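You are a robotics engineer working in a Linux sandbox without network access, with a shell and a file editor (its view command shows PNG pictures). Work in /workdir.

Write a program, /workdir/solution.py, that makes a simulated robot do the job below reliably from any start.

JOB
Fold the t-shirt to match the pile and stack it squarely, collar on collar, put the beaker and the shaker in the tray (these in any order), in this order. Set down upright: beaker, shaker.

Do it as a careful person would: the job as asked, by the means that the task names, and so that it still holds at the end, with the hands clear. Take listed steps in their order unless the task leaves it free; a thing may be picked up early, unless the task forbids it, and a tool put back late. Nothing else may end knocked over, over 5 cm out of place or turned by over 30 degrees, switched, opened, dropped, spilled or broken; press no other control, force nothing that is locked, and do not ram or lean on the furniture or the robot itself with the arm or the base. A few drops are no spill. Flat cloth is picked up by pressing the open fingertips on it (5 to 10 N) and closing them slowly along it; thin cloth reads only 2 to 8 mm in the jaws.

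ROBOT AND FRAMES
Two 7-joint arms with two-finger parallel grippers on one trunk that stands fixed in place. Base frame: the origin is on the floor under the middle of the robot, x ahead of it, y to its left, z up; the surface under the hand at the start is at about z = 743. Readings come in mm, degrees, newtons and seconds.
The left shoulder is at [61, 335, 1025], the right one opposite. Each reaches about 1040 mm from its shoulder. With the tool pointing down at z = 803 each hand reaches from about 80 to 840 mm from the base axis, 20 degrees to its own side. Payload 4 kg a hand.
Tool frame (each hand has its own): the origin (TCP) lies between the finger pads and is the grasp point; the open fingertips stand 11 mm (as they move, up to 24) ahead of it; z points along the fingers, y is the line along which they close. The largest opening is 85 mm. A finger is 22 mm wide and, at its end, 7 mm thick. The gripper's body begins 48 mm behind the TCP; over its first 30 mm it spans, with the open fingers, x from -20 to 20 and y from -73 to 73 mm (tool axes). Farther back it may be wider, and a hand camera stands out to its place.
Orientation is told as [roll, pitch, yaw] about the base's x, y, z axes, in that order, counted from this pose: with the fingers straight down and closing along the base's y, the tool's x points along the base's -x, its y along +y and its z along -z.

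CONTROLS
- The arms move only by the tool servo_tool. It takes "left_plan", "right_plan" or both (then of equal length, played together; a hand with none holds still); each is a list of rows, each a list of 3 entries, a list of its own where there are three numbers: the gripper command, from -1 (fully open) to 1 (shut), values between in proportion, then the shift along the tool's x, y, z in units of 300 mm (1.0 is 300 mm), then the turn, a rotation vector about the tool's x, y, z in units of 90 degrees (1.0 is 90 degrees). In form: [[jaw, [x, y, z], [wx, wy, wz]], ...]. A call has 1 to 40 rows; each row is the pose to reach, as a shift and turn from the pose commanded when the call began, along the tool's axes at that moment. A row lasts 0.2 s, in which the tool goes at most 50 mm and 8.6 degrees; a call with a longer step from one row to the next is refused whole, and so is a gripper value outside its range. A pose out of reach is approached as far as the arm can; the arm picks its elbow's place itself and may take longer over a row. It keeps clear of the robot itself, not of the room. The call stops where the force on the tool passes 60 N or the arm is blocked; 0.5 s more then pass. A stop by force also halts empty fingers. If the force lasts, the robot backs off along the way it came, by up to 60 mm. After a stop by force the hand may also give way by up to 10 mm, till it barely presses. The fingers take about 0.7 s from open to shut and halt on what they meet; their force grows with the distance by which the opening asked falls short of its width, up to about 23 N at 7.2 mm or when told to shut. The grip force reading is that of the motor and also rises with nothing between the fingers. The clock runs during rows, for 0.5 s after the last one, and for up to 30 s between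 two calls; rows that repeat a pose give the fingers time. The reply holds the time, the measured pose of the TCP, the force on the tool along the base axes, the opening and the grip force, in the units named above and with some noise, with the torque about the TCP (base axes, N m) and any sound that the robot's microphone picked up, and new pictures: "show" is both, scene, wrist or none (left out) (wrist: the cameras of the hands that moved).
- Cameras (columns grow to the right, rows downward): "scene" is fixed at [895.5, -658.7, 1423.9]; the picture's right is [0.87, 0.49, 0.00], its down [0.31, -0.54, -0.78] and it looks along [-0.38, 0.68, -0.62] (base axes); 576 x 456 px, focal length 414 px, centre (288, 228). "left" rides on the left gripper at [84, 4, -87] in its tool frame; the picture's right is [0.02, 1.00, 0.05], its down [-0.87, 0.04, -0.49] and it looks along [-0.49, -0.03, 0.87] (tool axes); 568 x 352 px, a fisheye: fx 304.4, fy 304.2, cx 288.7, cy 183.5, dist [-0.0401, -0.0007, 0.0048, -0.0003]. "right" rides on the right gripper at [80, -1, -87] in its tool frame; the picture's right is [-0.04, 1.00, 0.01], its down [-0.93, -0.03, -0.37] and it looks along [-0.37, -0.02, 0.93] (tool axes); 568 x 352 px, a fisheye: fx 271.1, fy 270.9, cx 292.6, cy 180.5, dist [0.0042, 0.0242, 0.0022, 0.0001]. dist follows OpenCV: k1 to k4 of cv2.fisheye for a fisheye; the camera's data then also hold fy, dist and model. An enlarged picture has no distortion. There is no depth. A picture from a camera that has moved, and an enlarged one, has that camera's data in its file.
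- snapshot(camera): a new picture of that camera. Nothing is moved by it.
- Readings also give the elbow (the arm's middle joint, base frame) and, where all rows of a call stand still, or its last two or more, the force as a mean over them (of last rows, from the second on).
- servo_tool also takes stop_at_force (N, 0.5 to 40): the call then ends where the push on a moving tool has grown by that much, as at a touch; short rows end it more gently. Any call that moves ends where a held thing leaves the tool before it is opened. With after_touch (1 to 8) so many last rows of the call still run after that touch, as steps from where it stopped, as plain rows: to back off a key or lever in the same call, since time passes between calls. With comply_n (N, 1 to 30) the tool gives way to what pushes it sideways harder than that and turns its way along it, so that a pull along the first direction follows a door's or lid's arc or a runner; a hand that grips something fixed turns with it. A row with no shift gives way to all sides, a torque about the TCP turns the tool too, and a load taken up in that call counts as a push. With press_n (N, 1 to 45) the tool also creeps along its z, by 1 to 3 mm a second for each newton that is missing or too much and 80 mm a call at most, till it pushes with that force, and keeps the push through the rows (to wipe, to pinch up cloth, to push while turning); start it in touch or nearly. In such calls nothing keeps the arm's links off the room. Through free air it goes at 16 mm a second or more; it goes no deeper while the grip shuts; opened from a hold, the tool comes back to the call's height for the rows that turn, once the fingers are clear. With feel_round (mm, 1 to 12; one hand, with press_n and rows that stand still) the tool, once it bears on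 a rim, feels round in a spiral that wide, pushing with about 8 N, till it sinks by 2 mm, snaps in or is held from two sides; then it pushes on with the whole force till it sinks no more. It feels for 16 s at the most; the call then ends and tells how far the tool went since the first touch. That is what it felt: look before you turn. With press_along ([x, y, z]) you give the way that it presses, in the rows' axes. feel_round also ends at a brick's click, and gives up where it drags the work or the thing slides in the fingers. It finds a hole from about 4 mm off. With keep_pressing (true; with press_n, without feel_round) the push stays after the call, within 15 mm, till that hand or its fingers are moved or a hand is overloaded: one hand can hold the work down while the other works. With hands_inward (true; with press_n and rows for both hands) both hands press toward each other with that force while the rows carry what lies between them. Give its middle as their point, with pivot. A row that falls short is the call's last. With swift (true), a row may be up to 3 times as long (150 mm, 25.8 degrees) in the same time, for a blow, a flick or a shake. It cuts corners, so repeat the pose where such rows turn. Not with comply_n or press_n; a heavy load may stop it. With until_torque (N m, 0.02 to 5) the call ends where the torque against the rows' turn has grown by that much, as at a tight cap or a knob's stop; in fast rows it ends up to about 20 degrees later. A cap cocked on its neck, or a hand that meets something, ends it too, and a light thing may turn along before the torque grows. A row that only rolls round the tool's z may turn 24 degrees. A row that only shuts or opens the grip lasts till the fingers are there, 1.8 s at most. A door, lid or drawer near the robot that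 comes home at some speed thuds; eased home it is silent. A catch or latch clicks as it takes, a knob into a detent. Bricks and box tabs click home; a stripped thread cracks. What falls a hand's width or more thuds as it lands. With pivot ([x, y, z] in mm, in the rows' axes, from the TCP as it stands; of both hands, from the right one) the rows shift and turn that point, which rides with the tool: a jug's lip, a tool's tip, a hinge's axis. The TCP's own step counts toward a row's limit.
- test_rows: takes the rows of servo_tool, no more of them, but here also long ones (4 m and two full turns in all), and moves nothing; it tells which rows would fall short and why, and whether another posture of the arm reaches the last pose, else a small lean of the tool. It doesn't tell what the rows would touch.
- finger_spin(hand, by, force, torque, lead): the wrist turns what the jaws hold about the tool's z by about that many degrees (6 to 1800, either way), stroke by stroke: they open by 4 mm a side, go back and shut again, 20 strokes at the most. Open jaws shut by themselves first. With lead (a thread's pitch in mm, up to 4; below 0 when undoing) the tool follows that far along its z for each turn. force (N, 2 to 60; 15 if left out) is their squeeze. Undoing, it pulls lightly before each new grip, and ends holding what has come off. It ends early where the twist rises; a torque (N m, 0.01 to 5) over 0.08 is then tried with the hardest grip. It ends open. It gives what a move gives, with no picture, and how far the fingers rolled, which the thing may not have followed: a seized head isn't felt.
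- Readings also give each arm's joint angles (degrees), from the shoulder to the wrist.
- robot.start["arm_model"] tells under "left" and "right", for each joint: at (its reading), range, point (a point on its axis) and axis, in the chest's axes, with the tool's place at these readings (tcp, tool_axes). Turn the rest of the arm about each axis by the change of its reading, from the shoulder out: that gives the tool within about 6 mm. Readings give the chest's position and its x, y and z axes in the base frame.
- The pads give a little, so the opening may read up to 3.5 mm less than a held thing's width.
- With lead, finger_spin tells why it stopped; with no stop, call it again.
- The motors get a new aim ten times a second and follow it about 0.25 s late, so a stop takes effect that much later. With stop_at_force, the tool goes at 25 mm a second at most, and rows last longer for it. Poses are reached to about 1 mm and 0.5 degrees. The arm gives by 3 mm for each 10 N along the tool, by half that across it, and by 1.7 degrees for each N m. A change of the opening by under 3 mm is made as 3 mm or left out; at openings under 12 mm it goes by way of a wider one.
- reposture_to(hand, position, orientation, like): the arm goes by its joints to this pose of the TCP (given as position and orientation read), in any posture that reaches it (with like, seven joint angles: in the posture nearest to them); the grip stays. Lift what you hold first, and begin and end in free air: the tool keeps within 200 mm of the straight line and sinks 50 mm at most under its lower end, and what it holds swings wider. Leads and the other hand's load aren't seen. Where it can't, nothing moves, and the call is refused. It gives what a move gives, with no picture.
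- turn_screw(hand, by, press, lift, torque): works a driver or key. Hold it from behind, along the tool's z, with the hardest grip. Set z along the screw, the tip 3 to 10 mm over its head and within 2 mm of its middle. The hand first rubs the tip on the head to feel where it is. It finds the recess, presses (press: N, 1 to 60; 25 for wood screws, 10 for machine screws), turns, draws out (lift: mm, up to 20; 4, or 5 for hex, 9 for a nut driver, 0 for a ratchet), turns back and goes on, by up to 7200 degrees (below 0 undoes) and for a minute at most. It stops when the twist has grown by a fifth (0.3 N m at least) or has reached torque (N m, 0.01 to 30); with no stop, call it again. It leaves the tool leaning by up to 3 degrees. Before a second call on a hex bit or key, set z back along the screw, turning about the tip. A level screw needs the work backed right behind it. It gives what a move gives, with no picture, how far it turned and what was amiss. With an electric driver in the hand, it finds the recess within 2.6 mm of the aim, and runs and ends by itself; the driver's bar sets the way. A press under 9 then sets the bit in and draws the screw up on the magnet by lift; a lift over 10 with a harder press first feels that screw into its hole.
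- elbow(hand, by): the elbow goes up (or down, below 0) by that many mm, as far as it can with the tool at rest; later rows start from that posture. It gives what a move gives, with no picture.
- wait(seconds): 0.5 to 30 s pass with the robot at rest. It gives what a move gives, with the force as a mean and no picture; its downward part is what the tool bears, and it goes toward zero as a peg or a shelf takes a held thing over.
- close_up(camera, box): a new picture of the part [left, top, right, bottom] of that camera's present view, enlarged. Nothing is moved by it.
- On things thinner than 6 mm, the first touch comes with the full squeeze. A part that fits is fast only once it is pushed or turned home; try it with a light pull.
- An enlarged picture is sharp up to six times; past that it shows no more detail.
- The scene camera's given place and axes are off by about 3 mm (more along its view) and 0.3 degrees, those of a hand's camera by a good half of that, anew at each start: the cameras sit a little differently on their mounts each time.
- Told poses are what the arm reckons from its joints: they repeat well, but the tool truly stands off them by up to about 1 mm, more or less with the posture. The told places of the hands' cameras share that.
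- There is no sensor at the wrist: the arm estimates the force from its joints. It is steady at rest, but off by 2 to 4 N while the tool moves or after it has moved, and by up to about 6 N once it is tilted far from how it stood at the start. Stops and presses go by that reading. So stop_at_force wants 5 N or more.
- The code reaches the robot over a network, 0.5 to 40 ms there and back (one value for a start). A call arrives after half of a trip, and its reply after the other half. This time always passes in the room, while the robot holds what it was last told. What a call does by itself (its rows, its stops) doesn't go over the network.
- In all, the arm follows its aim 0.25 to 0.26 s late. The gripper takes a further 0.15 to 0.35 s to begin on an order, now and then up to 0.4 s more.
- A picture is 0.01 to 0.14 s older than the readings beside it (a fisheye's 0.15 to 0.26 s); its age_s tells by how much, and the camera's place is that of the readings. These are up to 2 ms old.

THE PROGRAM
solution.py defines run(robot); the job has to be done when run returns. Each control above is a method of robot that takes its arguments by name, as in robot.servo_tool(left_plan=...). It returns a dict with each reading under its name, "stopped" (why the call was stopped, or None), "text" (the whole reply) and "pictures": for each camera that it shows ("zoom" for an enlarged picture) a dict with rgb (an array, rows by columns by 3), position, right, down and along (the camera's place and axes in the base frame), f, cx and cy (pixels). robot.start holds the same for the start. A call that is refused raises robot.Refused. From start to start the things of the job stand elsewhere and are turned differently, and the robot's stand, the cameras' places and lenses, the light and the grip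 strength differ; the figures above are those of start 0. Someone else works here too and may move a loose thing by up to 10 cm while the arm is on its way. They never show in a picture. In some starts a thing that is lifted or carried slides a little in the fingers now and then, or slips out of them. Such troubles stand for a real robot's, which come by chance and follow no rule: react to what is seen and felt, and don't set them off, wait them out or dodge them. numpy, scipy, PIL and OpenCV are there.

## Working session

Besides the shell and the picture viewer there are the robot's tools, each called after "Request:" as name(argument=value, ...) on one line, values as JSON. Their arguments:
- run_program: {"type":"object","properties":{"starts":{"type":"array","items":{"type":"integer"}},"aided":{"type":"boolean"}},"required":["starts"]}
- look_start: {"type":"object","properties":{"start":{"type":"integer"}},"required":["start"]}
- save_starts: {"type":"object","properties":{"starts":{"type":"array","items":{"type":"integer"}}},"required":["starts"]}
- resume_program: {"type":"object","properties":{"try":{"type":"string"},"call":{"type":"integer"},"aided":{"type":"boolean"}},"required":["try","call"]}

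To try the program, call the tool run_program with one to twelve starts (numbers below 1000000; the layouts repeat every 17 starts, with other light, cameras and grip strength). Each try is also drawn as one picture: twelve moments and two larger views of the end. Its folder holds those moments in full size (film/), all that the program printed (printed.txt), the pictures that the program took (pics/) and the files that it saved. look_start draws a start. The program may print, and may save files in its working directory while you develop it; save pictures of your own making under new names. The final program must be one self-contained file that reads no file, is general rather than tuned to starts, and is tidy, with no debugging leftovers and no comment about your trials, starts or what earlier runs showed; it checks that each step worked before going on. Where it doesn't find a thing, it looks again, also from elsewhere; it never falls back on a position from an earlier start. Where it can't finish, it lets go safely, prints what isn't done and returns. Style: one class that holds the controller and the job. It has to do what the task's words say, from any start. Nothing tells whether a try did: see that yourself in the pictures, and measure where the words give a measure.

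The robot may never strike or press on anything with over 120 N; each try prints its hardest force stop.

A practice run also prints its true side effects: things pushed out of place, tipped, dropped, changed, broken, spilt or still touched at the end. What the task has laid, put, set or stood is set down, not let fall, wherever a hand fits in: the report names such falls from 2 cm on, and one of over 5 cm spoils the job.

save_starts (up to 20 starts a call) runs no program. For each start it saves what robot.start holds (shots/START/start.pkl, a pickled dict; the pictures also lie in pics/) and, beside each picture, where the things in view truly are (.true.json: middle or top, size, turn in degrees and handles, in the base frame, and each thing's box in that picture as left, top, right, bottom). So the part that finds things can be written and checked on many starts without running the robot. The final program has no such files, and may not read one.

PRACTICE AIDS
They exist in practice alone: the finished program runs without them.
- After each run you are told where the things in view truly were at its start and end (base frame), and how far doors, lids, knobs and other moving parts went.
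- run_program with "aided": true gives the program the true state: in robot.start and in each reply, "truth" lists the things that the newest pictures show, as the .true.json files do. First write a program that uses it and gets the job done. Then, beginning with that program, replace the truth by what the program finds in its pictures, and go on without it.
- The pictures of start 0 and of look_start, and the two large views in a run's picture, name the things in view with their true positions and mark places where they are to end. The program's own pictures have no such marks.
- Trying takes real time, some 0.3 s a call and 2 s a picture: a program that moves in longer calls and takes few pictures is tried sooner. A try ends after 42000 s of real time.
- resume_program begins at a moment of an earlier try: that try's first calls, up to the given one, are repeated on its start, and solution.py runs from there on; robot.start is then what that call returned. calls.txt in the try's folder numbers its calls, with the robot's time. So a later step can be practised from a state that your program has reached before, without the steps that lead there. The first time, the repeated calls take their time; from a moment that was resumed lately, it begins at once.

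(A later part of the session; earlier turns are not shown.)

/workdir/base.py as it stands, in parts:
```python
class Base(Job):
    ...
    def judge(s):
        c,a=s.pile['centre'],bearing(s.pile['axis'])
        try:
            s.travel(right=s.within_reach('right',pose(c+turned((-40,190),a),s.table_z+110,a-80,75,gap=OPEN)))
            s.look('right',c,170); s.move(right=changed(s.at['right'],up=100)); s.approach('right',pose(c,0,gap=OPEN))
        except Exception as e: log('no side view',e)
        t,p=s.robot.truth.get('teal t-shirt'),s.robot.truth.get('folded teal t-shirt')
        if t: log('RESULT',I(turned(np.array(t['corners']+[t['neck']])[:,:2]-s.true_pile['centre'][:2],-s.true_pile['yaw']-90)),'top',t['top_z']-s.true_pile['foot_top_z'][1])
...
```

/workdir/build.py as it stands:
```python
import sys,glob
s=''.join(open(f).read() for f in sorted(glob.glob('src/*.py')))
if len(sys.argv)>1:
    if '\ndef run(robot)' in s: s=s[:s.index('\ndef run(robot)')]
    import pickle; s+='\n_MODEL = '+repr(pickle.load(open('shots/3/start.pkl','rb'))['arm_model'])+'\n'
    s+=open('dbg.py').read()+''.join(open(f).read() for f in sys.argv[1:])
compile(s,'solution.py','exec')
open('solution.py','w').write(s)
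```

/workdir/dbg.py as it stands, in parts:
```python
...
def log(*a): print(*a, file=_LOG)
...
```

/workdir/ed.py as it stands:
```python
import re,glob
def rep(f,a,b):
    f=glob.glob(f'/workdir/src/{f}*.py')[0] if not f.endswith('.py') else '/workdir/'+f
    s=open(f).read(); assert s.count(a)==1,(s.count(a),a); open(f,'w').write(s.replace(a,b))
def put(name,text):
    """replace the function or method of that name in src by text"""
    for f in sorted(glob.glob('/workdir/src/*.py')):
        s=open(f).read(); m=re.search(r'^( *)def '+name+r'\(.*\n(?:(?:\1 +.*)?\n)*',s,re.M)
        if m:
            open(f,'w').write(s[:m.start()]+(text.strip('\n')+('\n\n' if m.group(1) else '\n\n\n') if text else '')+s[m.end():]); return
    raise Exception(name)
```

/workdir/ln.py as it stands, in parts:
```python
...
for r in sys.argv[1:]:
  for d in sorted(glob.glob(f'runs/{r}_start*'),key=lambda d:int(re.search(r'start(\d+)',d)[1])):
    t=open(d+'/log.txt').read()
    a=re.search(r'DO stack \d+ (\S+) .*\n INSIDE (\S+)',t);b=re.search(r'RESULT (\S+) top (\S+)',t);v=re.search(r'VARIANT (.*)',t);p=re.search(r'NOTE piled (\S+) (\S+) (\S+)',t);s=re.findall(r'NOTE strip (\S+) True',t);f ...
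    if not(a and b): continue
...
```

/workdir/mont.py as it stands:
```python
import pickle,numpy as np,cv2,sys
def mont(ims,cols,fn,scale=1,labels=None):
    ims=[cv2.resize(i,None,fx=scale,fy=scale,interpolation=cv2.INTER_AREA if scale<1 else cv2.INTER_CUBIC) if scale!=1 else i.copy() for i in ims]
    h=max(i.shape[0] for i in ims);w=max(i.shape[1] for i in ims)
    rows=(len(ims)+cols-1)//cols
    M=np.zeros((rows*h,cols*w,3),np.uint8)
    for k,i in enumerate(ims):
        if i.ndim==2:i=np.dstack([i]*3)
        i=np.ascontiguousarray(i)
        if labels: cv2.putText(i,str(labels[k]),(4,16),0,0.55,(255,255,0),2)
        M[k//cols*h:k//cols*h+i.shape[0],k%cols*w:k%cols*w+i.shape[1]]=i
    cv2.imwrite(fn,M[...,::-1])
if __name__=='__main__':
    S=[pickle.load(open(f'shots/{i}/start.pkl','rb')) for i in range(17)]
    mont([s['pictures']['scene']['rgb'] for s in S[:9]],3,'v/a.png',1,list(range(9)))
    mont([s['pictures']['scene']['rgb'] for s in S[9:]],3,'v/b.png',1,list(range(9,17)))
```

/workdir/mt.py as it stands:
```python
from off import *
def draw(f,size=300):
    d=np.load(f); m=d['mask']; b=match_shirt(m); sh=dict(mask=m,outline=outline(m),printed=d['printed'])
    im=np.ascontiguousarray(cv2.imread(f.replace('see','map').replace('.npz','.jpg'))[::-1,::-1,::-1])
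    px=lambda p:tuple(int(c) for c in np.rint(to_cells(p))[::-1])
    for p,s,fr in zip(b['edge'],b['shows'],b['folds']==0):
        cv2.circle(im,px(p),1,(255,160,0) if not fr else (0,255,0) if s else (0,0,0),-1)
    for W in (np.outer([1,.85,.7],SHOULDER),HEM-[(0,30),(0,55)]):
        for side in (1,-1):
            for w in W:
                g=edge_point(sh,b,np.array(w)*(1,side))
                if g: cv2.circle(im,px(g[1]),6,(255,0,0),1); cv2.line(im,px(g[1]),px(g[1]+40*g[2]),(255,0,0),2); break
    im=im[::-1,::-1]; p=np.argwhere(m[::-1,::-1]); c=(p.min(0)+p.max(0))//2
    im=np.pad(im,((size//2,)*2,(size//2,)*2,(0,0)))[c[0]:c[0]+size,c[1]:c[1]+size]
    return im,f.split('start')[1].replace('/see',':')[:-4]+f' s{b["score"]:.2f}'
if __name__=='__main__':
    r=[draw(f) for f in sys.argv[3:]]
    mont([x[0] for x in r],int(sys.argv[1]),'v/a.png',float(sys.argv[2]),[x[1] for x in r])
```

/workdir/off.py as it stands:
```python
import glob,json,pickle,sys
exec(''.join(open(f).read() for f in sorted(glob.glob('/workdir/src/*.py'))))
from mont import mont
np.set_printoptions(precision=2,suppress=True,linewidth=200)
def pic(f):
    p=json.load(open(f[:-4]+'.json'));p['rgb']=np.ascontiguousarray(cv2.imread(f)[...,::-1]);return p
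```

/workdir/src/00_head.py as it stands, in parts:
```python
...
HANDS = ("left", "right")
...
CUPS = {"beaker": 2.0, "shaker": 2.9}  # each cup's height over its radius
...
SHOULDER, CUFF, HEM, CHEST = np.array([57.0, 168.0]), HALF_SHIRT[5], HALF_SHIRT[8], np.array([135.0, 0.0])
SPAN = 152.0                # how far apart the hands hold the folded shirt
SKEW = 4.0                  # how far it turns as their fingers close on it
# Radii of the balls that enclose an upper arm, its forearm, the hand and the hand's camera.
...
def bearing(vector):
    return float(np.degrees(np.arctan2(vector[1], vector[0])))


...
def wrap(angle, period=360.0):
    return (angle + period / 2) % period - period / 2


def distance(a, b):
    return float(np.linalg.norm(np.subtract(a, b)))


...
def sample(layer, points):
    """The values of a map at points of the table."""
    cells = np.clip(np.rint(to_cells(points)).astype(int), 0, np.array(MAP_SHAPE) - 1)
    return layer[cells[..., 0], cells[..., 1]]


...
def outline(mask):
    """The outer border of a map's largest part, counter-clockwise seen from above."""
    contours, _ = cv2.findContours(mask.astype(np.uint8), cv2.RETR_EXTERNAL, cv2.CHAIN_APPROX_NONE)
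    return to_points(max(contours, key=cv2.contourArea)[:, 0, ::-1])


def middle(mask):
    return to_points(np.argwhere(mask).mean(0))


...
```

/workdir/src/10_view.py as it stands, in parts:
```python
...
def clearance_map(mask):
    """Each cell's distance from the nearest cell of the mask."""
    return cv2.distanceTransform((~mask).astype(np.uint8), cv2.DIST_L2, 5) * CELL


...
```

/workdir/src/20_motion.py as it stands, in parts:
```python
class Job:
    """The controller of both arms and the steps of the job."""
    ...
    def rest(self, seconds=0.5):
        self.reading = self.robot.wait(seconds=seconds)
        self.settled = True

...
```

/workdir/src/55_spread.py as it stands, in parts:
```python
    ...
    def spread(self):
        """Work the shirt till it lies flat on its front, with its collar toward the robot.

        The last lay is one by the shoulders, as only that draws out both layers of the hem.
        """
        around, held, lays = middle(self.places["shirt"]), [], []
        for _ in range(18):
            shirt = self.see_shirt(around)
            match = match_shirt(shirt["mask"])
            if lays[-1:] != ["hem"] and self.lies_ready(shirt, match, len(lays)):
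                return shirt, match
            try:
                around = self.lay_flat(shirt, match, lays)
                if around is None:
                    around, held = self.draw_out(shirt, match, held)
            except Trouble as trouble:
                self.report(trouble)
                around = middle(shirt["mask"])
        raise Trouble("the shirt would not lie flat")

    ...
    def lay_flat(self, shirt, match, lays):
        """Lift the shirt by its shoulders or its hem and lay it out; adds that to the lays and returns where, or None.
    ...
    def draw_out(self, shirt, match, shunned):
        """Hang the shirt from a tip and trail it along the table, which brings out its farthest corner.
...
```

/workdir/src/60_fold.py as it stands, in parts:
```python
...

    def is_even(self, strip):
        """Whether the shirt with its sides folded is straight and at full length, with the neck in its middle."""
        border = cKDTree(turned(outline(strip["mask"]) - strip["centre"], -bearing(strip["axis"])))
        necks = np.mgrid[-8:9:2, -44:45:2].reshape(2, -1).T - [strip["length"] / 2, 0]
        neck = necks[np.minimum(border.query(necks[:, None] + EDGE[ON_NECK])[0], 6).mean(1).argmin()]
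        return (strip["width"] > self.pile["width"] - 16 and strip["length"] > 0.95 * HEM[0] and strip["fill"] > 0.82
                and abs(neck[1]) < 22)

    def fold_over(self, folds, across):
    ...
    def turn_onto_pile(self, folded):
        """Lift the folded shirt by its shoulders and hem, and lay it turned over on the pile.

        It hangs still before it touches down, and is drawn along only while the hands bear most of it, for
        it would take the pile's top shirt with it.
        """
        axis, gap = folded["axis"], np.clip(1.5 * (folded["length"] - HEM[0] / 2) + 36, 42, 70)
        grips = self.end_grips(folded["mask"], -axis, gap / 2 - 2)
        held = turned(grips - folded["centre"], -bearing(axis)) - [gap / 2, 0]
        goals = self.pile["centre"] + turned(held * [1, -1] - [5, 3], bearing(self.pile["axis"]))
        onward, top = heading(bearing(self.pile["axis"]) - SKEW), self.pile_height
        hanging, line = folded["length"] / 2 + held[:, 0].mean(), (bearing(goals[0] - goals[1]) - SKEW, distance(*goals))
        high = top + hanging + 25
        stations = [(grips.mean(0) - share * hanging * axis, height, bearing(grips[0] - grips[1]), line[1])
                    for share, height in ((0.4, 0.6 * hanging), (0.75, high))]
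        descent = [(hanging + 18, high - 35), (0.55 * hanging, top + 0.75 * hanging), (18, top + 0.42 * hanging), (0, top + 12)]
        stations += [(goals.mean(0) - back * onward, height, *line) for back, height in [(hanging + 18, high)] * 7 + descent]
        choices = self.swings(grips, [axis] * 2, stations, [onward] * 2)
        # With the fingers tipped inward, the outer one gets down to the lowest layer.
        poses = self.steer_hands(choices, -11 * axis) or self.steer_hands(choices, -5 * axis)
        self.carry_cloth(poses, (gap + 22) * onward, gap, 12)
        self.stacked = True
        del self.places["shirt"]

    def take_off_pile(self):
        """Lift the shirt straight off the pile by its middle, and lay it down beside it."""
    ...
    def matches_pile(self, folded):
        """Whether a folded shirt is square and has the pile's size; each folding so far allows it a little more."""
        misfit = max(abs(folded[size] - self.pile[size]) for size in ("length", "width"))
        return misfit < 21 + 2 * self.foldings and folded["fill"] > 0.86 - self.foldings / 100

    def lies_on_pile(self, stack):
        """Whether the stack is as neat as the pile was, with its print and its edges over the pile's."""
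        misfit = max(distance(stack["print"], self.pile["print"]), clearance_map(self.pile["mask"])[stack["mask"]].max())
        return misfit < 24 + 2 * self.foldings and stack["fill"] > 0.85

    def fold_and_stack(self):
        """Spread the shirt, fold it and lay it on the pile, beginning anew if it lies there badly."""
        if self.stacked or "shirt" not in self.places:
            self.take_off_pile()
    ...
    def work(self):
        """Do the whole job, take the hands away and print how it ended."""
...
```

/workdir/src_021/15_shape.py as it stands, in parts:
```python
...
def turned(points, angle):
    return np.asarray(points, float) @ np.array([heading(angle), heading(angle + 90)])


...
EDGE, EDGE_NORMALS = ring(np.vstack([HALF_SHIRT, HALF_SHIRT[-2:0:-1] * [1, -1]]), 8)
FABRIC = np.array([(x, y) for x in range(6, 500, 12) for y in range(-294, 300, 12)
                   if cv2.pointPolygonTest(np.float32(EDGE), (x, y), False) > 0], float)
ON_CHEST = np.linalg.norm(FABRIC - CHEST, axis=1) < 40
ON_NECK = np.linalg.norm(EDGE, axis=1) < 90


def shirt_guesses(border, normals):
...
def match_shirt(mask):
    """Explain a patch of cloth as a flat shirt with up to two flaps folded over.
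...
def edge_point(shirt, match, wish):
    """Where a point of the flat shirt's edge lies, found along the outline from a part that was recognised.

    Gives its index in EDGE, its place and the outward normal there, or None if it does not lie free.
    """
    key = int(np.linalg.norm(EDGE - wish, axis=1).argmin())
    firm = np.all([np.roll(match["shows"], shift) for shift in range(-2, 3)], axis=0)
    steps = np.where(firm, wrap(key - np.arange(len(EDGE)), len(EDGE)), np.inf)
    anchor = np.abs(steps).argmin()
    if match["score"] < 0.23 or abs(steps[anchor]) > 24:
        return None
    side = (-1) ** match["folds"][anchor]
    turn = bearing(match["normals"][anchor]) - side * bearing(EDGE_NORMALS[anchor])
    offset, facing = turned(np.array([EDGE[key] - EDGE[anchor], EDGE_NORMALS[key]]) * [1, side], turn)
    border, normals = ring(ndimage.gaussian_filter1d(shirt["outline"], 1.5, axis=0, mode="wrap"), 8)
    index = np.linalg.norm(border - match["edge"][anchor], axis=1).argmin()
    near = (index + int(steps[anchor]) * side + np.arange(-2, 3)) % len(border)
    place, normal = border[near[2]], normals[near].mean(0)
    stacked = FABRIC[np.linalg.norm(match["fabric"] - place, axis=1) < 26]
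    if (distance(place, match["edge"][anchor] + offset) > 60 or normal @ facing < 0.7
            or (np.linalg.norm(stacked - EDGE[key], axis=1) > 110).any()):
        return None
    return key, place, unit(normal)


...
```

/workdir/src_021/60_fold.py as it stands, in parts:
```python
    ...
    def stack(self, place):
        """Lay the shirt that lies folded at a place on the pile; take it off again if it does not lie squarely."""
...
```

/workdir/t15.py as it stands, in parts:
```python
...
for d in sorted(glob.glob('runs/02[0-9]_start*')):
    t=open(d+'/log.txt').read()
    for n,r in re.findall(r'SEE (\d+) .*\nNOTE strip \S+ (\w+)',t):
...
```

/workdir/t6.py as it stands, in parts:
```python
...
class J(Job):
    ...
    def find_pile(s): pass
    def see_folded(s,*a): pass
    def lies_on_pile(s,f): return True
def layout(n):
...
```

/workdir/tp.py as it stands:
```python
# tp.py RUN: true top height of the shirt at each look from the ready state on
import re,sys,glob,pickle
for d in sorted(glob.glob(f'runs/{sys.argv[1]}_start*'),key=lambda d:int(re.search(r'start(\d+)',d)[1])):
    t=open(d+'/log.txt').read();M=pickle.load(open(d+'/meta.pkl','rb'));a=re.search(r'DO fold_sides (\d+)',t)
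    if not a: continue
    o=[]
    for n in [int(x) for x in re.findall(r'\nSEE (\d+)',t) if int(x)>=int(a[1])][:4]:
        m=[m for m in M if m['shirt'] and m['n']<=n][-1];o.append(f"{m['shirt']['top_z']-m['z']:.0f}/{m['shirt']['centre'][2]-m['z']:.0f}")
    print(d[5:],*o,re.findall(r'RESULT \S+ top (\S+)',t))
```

View /workdir/v/a.png

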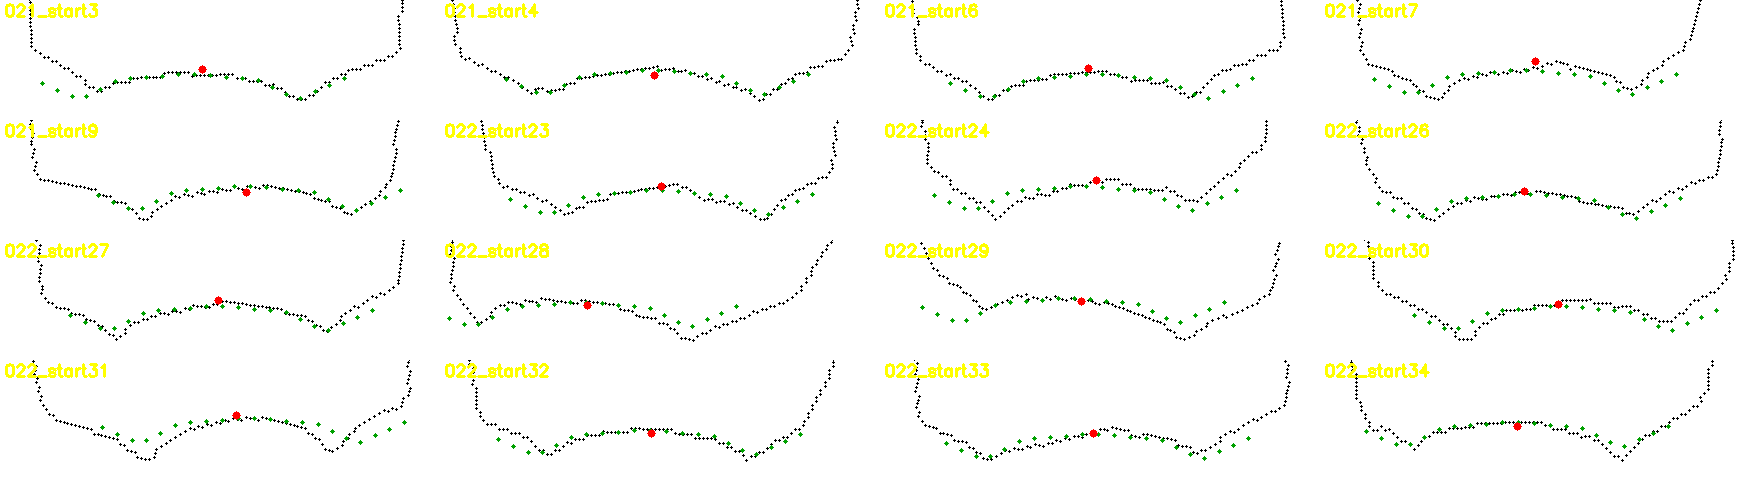

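```bash
cd /workdir && cat > ov.py <<'EOF'
# ov.py RUNS: measured overhang of the stack (far,left,near,right) against the true corners
from off import *
import re
I=lambda v:str(np.rint(v).astype(int).tolist()).replace(' ','')
for r in sys.argv[1:]:
  for d in sorted(glob.glob(f'runs/{r}_start*')):
    t=open(d+'/log.txt').read();F=list(re.finditer(r'FOLDED (\d+) (\S+) (\S+) (\S+) (\S+) print \S+( on pile (\S+))?',t))
    for p,f in zip(F,F[1:]):
        if f[6] and not p[6]:
            B=turned(outline(np.load(f'{d}/see{int(f[1]):03}.npz')['mask'])-eval(p[2]),-float(p[3]));h=np.array(eval(p[4]))/2
            b=re.search(r'RESULT (\S+) top (\S+)',t[f.end():f.end()+2500]);o=''
            if b: R=np.array(eval(b[1]));o=I([max(R[:4,0].max(),R[4,0]+12)-110,R[:4,1].max()-91,-R[:4,0].min()+6-110,-R[:4,1].min()-91])+' neck'+I(R[4]-[97,0])+b[2]
            print(d[5:],I([*(B.max(0)-h),*(-B.min(0)-h)]),f[5],'print',f[7],'true',o)
EOF
python ov.py 020 021 022
```

```text
020_start0 [12,-6,-17,15] 0.898 print [-5,3] true 
020_start1 [7,5,-9,3] 0.9 print [-24,-6] true 
020_start10 [-7,3,7,25] 0.856 print [-35,-16] true 
020_start11 [-3,3,-14,7] 0.907 print [-4,1] true [-7,8,-14,1] neck[-18,-6]52.0
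020_start12 [5,11,-13,17] 0.894 print [-4,-5] true 
020_start15 [-6,-2,-11,11] 0.9 print [-15,-8] true [-7,2,-12,14] neck[-23,-11]41.0
020_start16 [22,6,-10,2] 0.914 print [26,3] true 
020_start2 [-7,0,-9,-2] 0.94 print [-11,1] true [-8,1,-6,0] neck[-17,2]49.0
020_start5 [-6,6,-18,24] 0.834 print [-22,-11] true 
020_start9 [5,-7,-21,21] 0.912 print [-8,-18] true 
021_start1 [-6,-7,-1,18] 0.924 print [-24,-15] true [-5,-1,3,18] neck[-23,-11]38.0
021_start10 [-11,-7,-3,11] 0.938 print [-1,-8] true [-15,-12,6,12] neck[-22,0]35.0
021_start16 [1,-3,-12,18] 0.917 print [6,3] true [4,2,-6,18] neck[5,6]36.0
021_start17 [-10,2,-6,9] 0.934 print [-1,-8] true [-6,-2,0,6] neck[-5,-4]39.0
021_start22 [-3,1,-11,3] 0.934 print [2,-7] true [-1,-3,-11,3] neck[0,-18]49.0
021_start3 [4,-10,-11,24] 0.876 print [-14,-18] true [13,-9,-13,16] neck[-14,2]43.0
021_start4 [-6,0,-10,14] 0.932 print [-2,-10] true [-6,-6,-5,10] neck[-15,-6]40.0
021_start6 [3,-5,-12,24] 0.901 print [-4,-11] true [6,4,-5,19] neck[-5,9]42.0
021_start7 [-10,-7,0,33] 0.857 print [-15,-12] true [-6,0,6,30] neck[-33,-8]53.0
021_start9 [9,-2,-7,18] 0.915 print [11,-16] true [4,-3,-3,20] neck[5,-8]33.0
022_start23 [0,-3,-6,6] 0.918 print [7,-8] true [-1,3,1,3] neck[0,-2]39.0
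022_start24 [-4,-9,-11,7] 0.935 print [-6,-8] true [1,-8,-14,7] neck[-16,-7]45.0
022_start26 [8,8,-11,5] 0.9 print [11,4] true [3,7,-8,6] neck[4,-8]48.0
022_start27 [-11,5,6,11] 0.914 print [-12,-3] true [-15,10,11,6] neck[-14,-9]38.0
022_start30 [-11,2,-11,5] 0.935 print [10,3] true [-6,1,-11,2] neck[-7,-9]40.0
022_start31 [-10,-3,8,10] 0.907 print [-9,-11] true [-18,2,9,10] neck[-19,-3]34.0
022_start32 [-12,-5,-3,7] 0.934 print [-5,-1] true [-11,-1,1,4] neck[-16,-11]35.0
022_start33 [-6,3,-5,13] 0.927 print [12,3] true [0,2,3,6] neck[1,-8]36.0
022_start34 [1,-5,-1,17] 0.912 print [16,3] true [4,-3,0,23] neck[5,0]38.0
```

```bash
cd /workdir && cp -r src src_022 && cat > p.py <<'EOF'
from ed import *
put('is_even','''
    def is_even(self, strip):
        """Whether the shirt with its sides folded is straight and at full length, with the collar in its middle."""
        border = turned(outline(strip["mask"]) - strip["centre"], -bearing(strip["axis"]))
        collar_tips = [half[half[:, 0].argmin(), 1] for half in (border[side * border[:, 1] > 10] for side in (1, -1))]
        return (strip["width"] > self.pile["width"] - 16 and strip["length"] > 0.95 * HEM[0] and strip["fill"] > 0.82
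                and abs(np.mean(collar_tips)) < 19)
''')
put('lies_on_pile','''
    def lies_on_pile(self, stack):
        """Whether the stack is as neat as the pile was, with its print and its edges over the pile's."""
        angle, leeway = -bearing(self.pile["axis"]), 14 + 2 * self.foldings
        new, old = (turned(outline(folded["mask"]), angle) for folded in (stack, self.pile))
        onward, aside = np.abs(turned(stack["print"] - self.pile["print"], angle))
        return self.matches_pile(stack) and max(*new.max(0) - old.max(0), *old.min(0) - new.min(0), aside, onward - 6) < leeway
''')
rep('60','misfit < 21 + 2 * self.foldings and folded["fill"] > 0.86','misfit < 19 + 2 * self.foldings and folded["fill"] > 0.88')
rep('15','''ON_NECK = np.linalg.norm(EDGE, axis=1) < 90
''','''ON_NECK = np.linalg.norm(EDGE, axis=1) < 90
ON_HEM = EDGE[:, 0] > HEM[0] - 70
''')
rep('15','''    stacked = FABRIC[np.linalg.norm(match["fabric"] - place, axis=1) < 26]
    if (distance(place, match["edge"][anchor] + offset) > 60 or normal @ facing < 0.7
            or (np.linalg.norm(stacked - EDGE[key], axis=1) > 110).any()):
''','''    layers = FABRIC[np.linalg.norm(match["fabric"] - place, axis=1) < 26]
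    bare = (np.linalg.norm(layers - EDGE[key], axis=1) < 110).all() or ON_HEM[key] and match["shows"][ON_HEM].mean() > 0.8
    if distance(place, match["edge"][anchor] + offset) > 60 or normal @ facing < 0.7 or not bare:
''')
rep('55','''                around = self.lay_flat(shirt, match, lays)
                if around is None:
                    around, held = self.draw_out(shirt, match, held)
''','''                around = None if lays[-3:] == ["hem"] * 3 else self.lay_flat(shirt, match, lays)
                if around is None:
                    (around, held), lays = self.draw_out(shirt, match, held), []
''')
rep('60','held * [1, -1] - [5, 3]','held * [1, -1] - [4, 0]')
rep('00','SKEW = 4.0 ','SKEW = 3.5 ')
rep('build.py',"    s+=open('dbg.py')","""    import re
    for a,b in re.findall(r'^#SUB (.*) ==> (.*)$',''.join(open(f).read() for f in sys.argv[1:]),re.M):
        assert s.count(a)==1,a; s=s.replace(a,b)
    s+=open('dbg.py')""")
EOF
python p.py && python build.py && cat > t16.py <<'EOF'
# which recorded states get new hem grips by the waiver, and are they right?
from off import *
import off
from multiprocessing import Pool
def f(fn):
    d=np.load(fn);m=d['mask']
    if not 45000<m.sum()*4<125000 or len(d['truth'])==0: return
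    b=match_shirt(m);sh=dict(mask=m,outline=outline(m))
    if b['shows'][ON_HEM].mean()<=0.8: return
    P=[next((g for g in (edge_point(sh,b,w*(1,s)) for w in HEM-[(0,30),(0,55)]) if g),None) for s in (1,-1)]
    if None in P: return
    old=[(np.linalg.norm(FABRIC[np.linalg.norm(b['fabric']-p[1],axis=1)<26]-EDGE[p[0]],axis=1)<110).all() for p in P]
    if not all(old): return fn,round(b['score'],2),[int(np.linalg.norm(d['truth'][:2,:2]-p[1],axis=1).min()) for p in P]
with Pool(6) as p: R=[r for r in p.map(f,sorted(glob.glob('runs/0[12][0127]_start*/see*.npz'))) if r]
for r in R: print(*r)
open('/tmp/l','w').write(' '.join(r[0] for r in R[:18]))
EOF
OMP_NUM_THREADS=1 timeout 550 python t16.py && python mt.py 6 1 $(cat /tmp/l)
```

```text
runs/017_start13/see174.npz 0.31 [2, 30]
runs/017_start15/see256.npz 0.26 [177, 158]
runs/017_start3/see298.npz 0.37 [28, 40]
runs/017_start9/see220.npz 0.3 [30, 30]
runs/020_start2/see231.npz 0.39 [413, 421]
runs/020_start5/see224.npz 0.38 [37, 33]
runs/020_start9/see200.npz 0.33 [31, 36]
runs/021_start1/see158.npz 0.35 [23, 33]
runs/021_start10/see281.npz 0.36 [407, 416]
runs/021_start17/see189.npz 0.31 [16, 32]
runs/021_start22/see209.npz 0.38 [33, 24]
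runs/021_start4/see154.npz 0.36 [37, 35]
runs/021_start9/see187.npz 0.35 [418, 405]
runs/022_start24/see169.npz 0.31 [21, 29]
runs/022_start25/see139.npz 0.26 [18, 30]
runs/022_start26/see146.npz 0.31 [24, 26]
runs/022_start29/see194.npz 0.39 [14, 23]
runs/022_start31/see245.npz 0.28 [26, 36]
runs/022_start32/see176.npz 0.36 [29, 25]
runs/022_start33/see192.npz 0.35 [34, 27]
```

View /workdir/v/a.png

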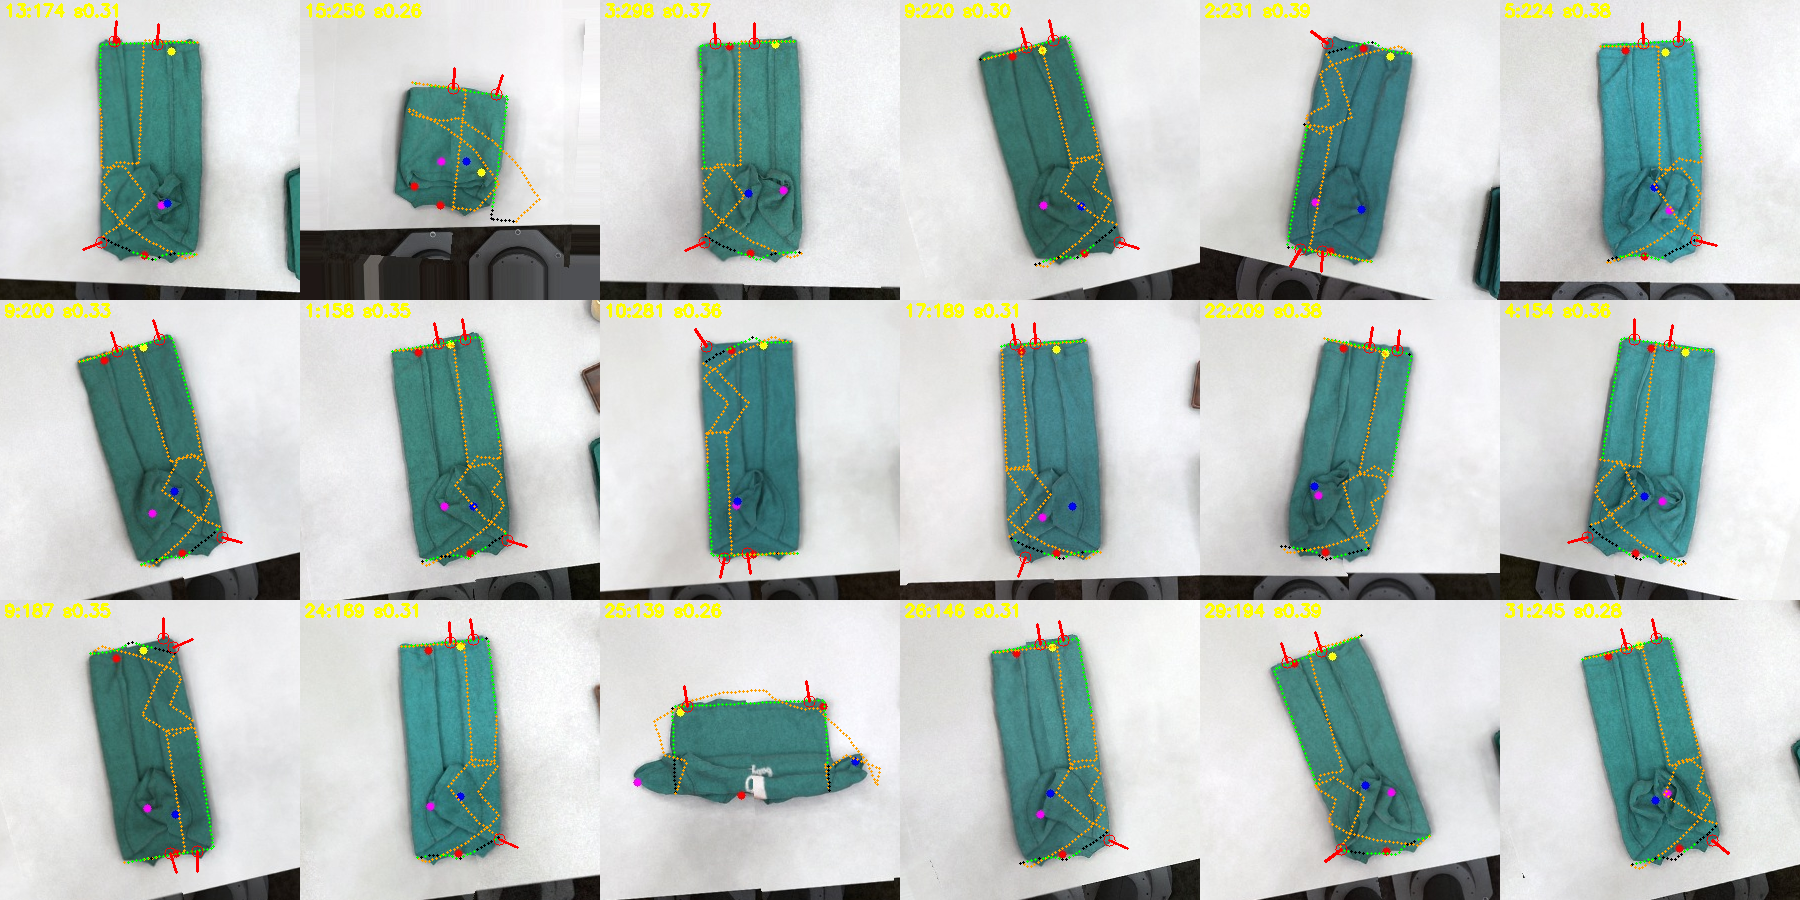

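```bash
cd /workdir && cat > p.py <<'EOF'
from ed import *
rep('15','''    bare = (np.linalg.norm(layers - EDGE[key], axis=1) < 110).all() or ON_HEM[key] and match["shows"][ON_HEM].mean() > 0.8
''','''    hem_lies_open = match["shows"][ON_HEM].mean() > 0.8 and np.ptp(match["folds"][:len(EDGE)][ON_HEM]) == 0
    bare = (np.linalg.norm(layers - EDGE[key], axis=1) < 110).all() or ON_HEM[key] and hem_lies_open
''')
EOF
python p.py && python build.py && OMP_NUM_THREADS=1 timeout 550 python t16.py; cat > e9.py <<'EOF'
#SUB 1.5 * gap + 14 - length ==> 1.5 * gap + V['stair'] - length
#SUB (gap + 22) * onward, gap, 12) ==> (gap + 22) * onward, gap, V['rise'], V['spread'])
#SUB -(gap + 22) * axis, gap, 8) ==> -(gap + 22) * axis, gap, V['wipe'])
V={}
class Dev(Base):
    def survey(s):
        Base.survey(s);p=s.true_pile
        rng=np.random.default_rng(int(abs(p['centre'][0]*1000+p['centre'][1])));c=lambda *a:a[rng.integers(len(a))]
        V.update(stair=c(20,28),rise=c(6,11),spread=c(0,18),wipe=c(4,8));log('VARIANT',*V.values())
    def main(s):
        s.work()
        T=s.robot.truth;p=s.true_pile
        for n in CUPS: log('FINAL',n,I(turned(np.array(T[n]['centre'][:2])-T['tray']['top'][:2],-T['tray']['yaw'])),T[n]['tilt'],T['tray']['size'])
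        if _time.time()-_T0<3900:
            log('DO take_off',s.robot.n); s.take_off_pile(); s.find_pile()
    def lies_on_pile(s,f):
        r=Base.lies_on_pile(s,f); s.judge(); return r
    def shots(s,tag):
        s.rest(); P={c:s.robot.snapshot(camera=c)['pictures'][c] for c in HANDS}
        _pickle.dump(dict(P=P,at={h:s.at[h].copy() for h in HANDS},reading={k:v for k,v in s.reading.items() if k!='pictures'},z=s.table_z,truth=s.robot.truth.get('teal t-shirt'),folded=s.folded_),open(f'{tag}{s.foldings}.pkl','wb'))
    def turn_onto_pile(s,f):
        s.folded_=f; s.flip=1
        try: Base.turn_onto_pile(s,f)
        finally: s.flip=0
    flip=0
    def play(s,rows,**o):
        if s.flip==1 and 'press_n' in o: s.shots('before'); s.flip=2
        r=Base.play(s,rows,**o)
        if s.flip and 'press_n' in o: s.shots('after')
        return r
    def let_go(s,*a,**k):
        if s.flip: s.shots('laid')
        return Job.let_go(s,*a,**k)
    def lies_ready(s,shirt,b,lays):
        neck,angle=b['neck'],b['angle'];m=shirt['mask']
        missing = sample(clearance_map(m), neck + turned(EDGE, angle))
        extra = cKDTree(np.vstack([EDGE, FABRIC])).query(turned(outline(m) - neck, -angle))[0]
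        if m.sum()*4>115000: log('NOTE',I([missing[np.abs(EDGE[:, 1]) < 80].max(),missing[np.abs(EDGE[:, 1]) < 160].max(),missing.max(),extra.max(),wrap(angle-bearing(s.ahead))]))
        r=Base.lies_ready(s,shirt,b,lays)
        if not r and _time.time()-_T0>4200: raise Exception('time')
        return r
EOF
python build.py base.py e9.py
```

```text
runs/022_start25/see139.npz 0.26 [18, 30]
runs/022_start32/see176.npz 0.36 [29, 25]
```

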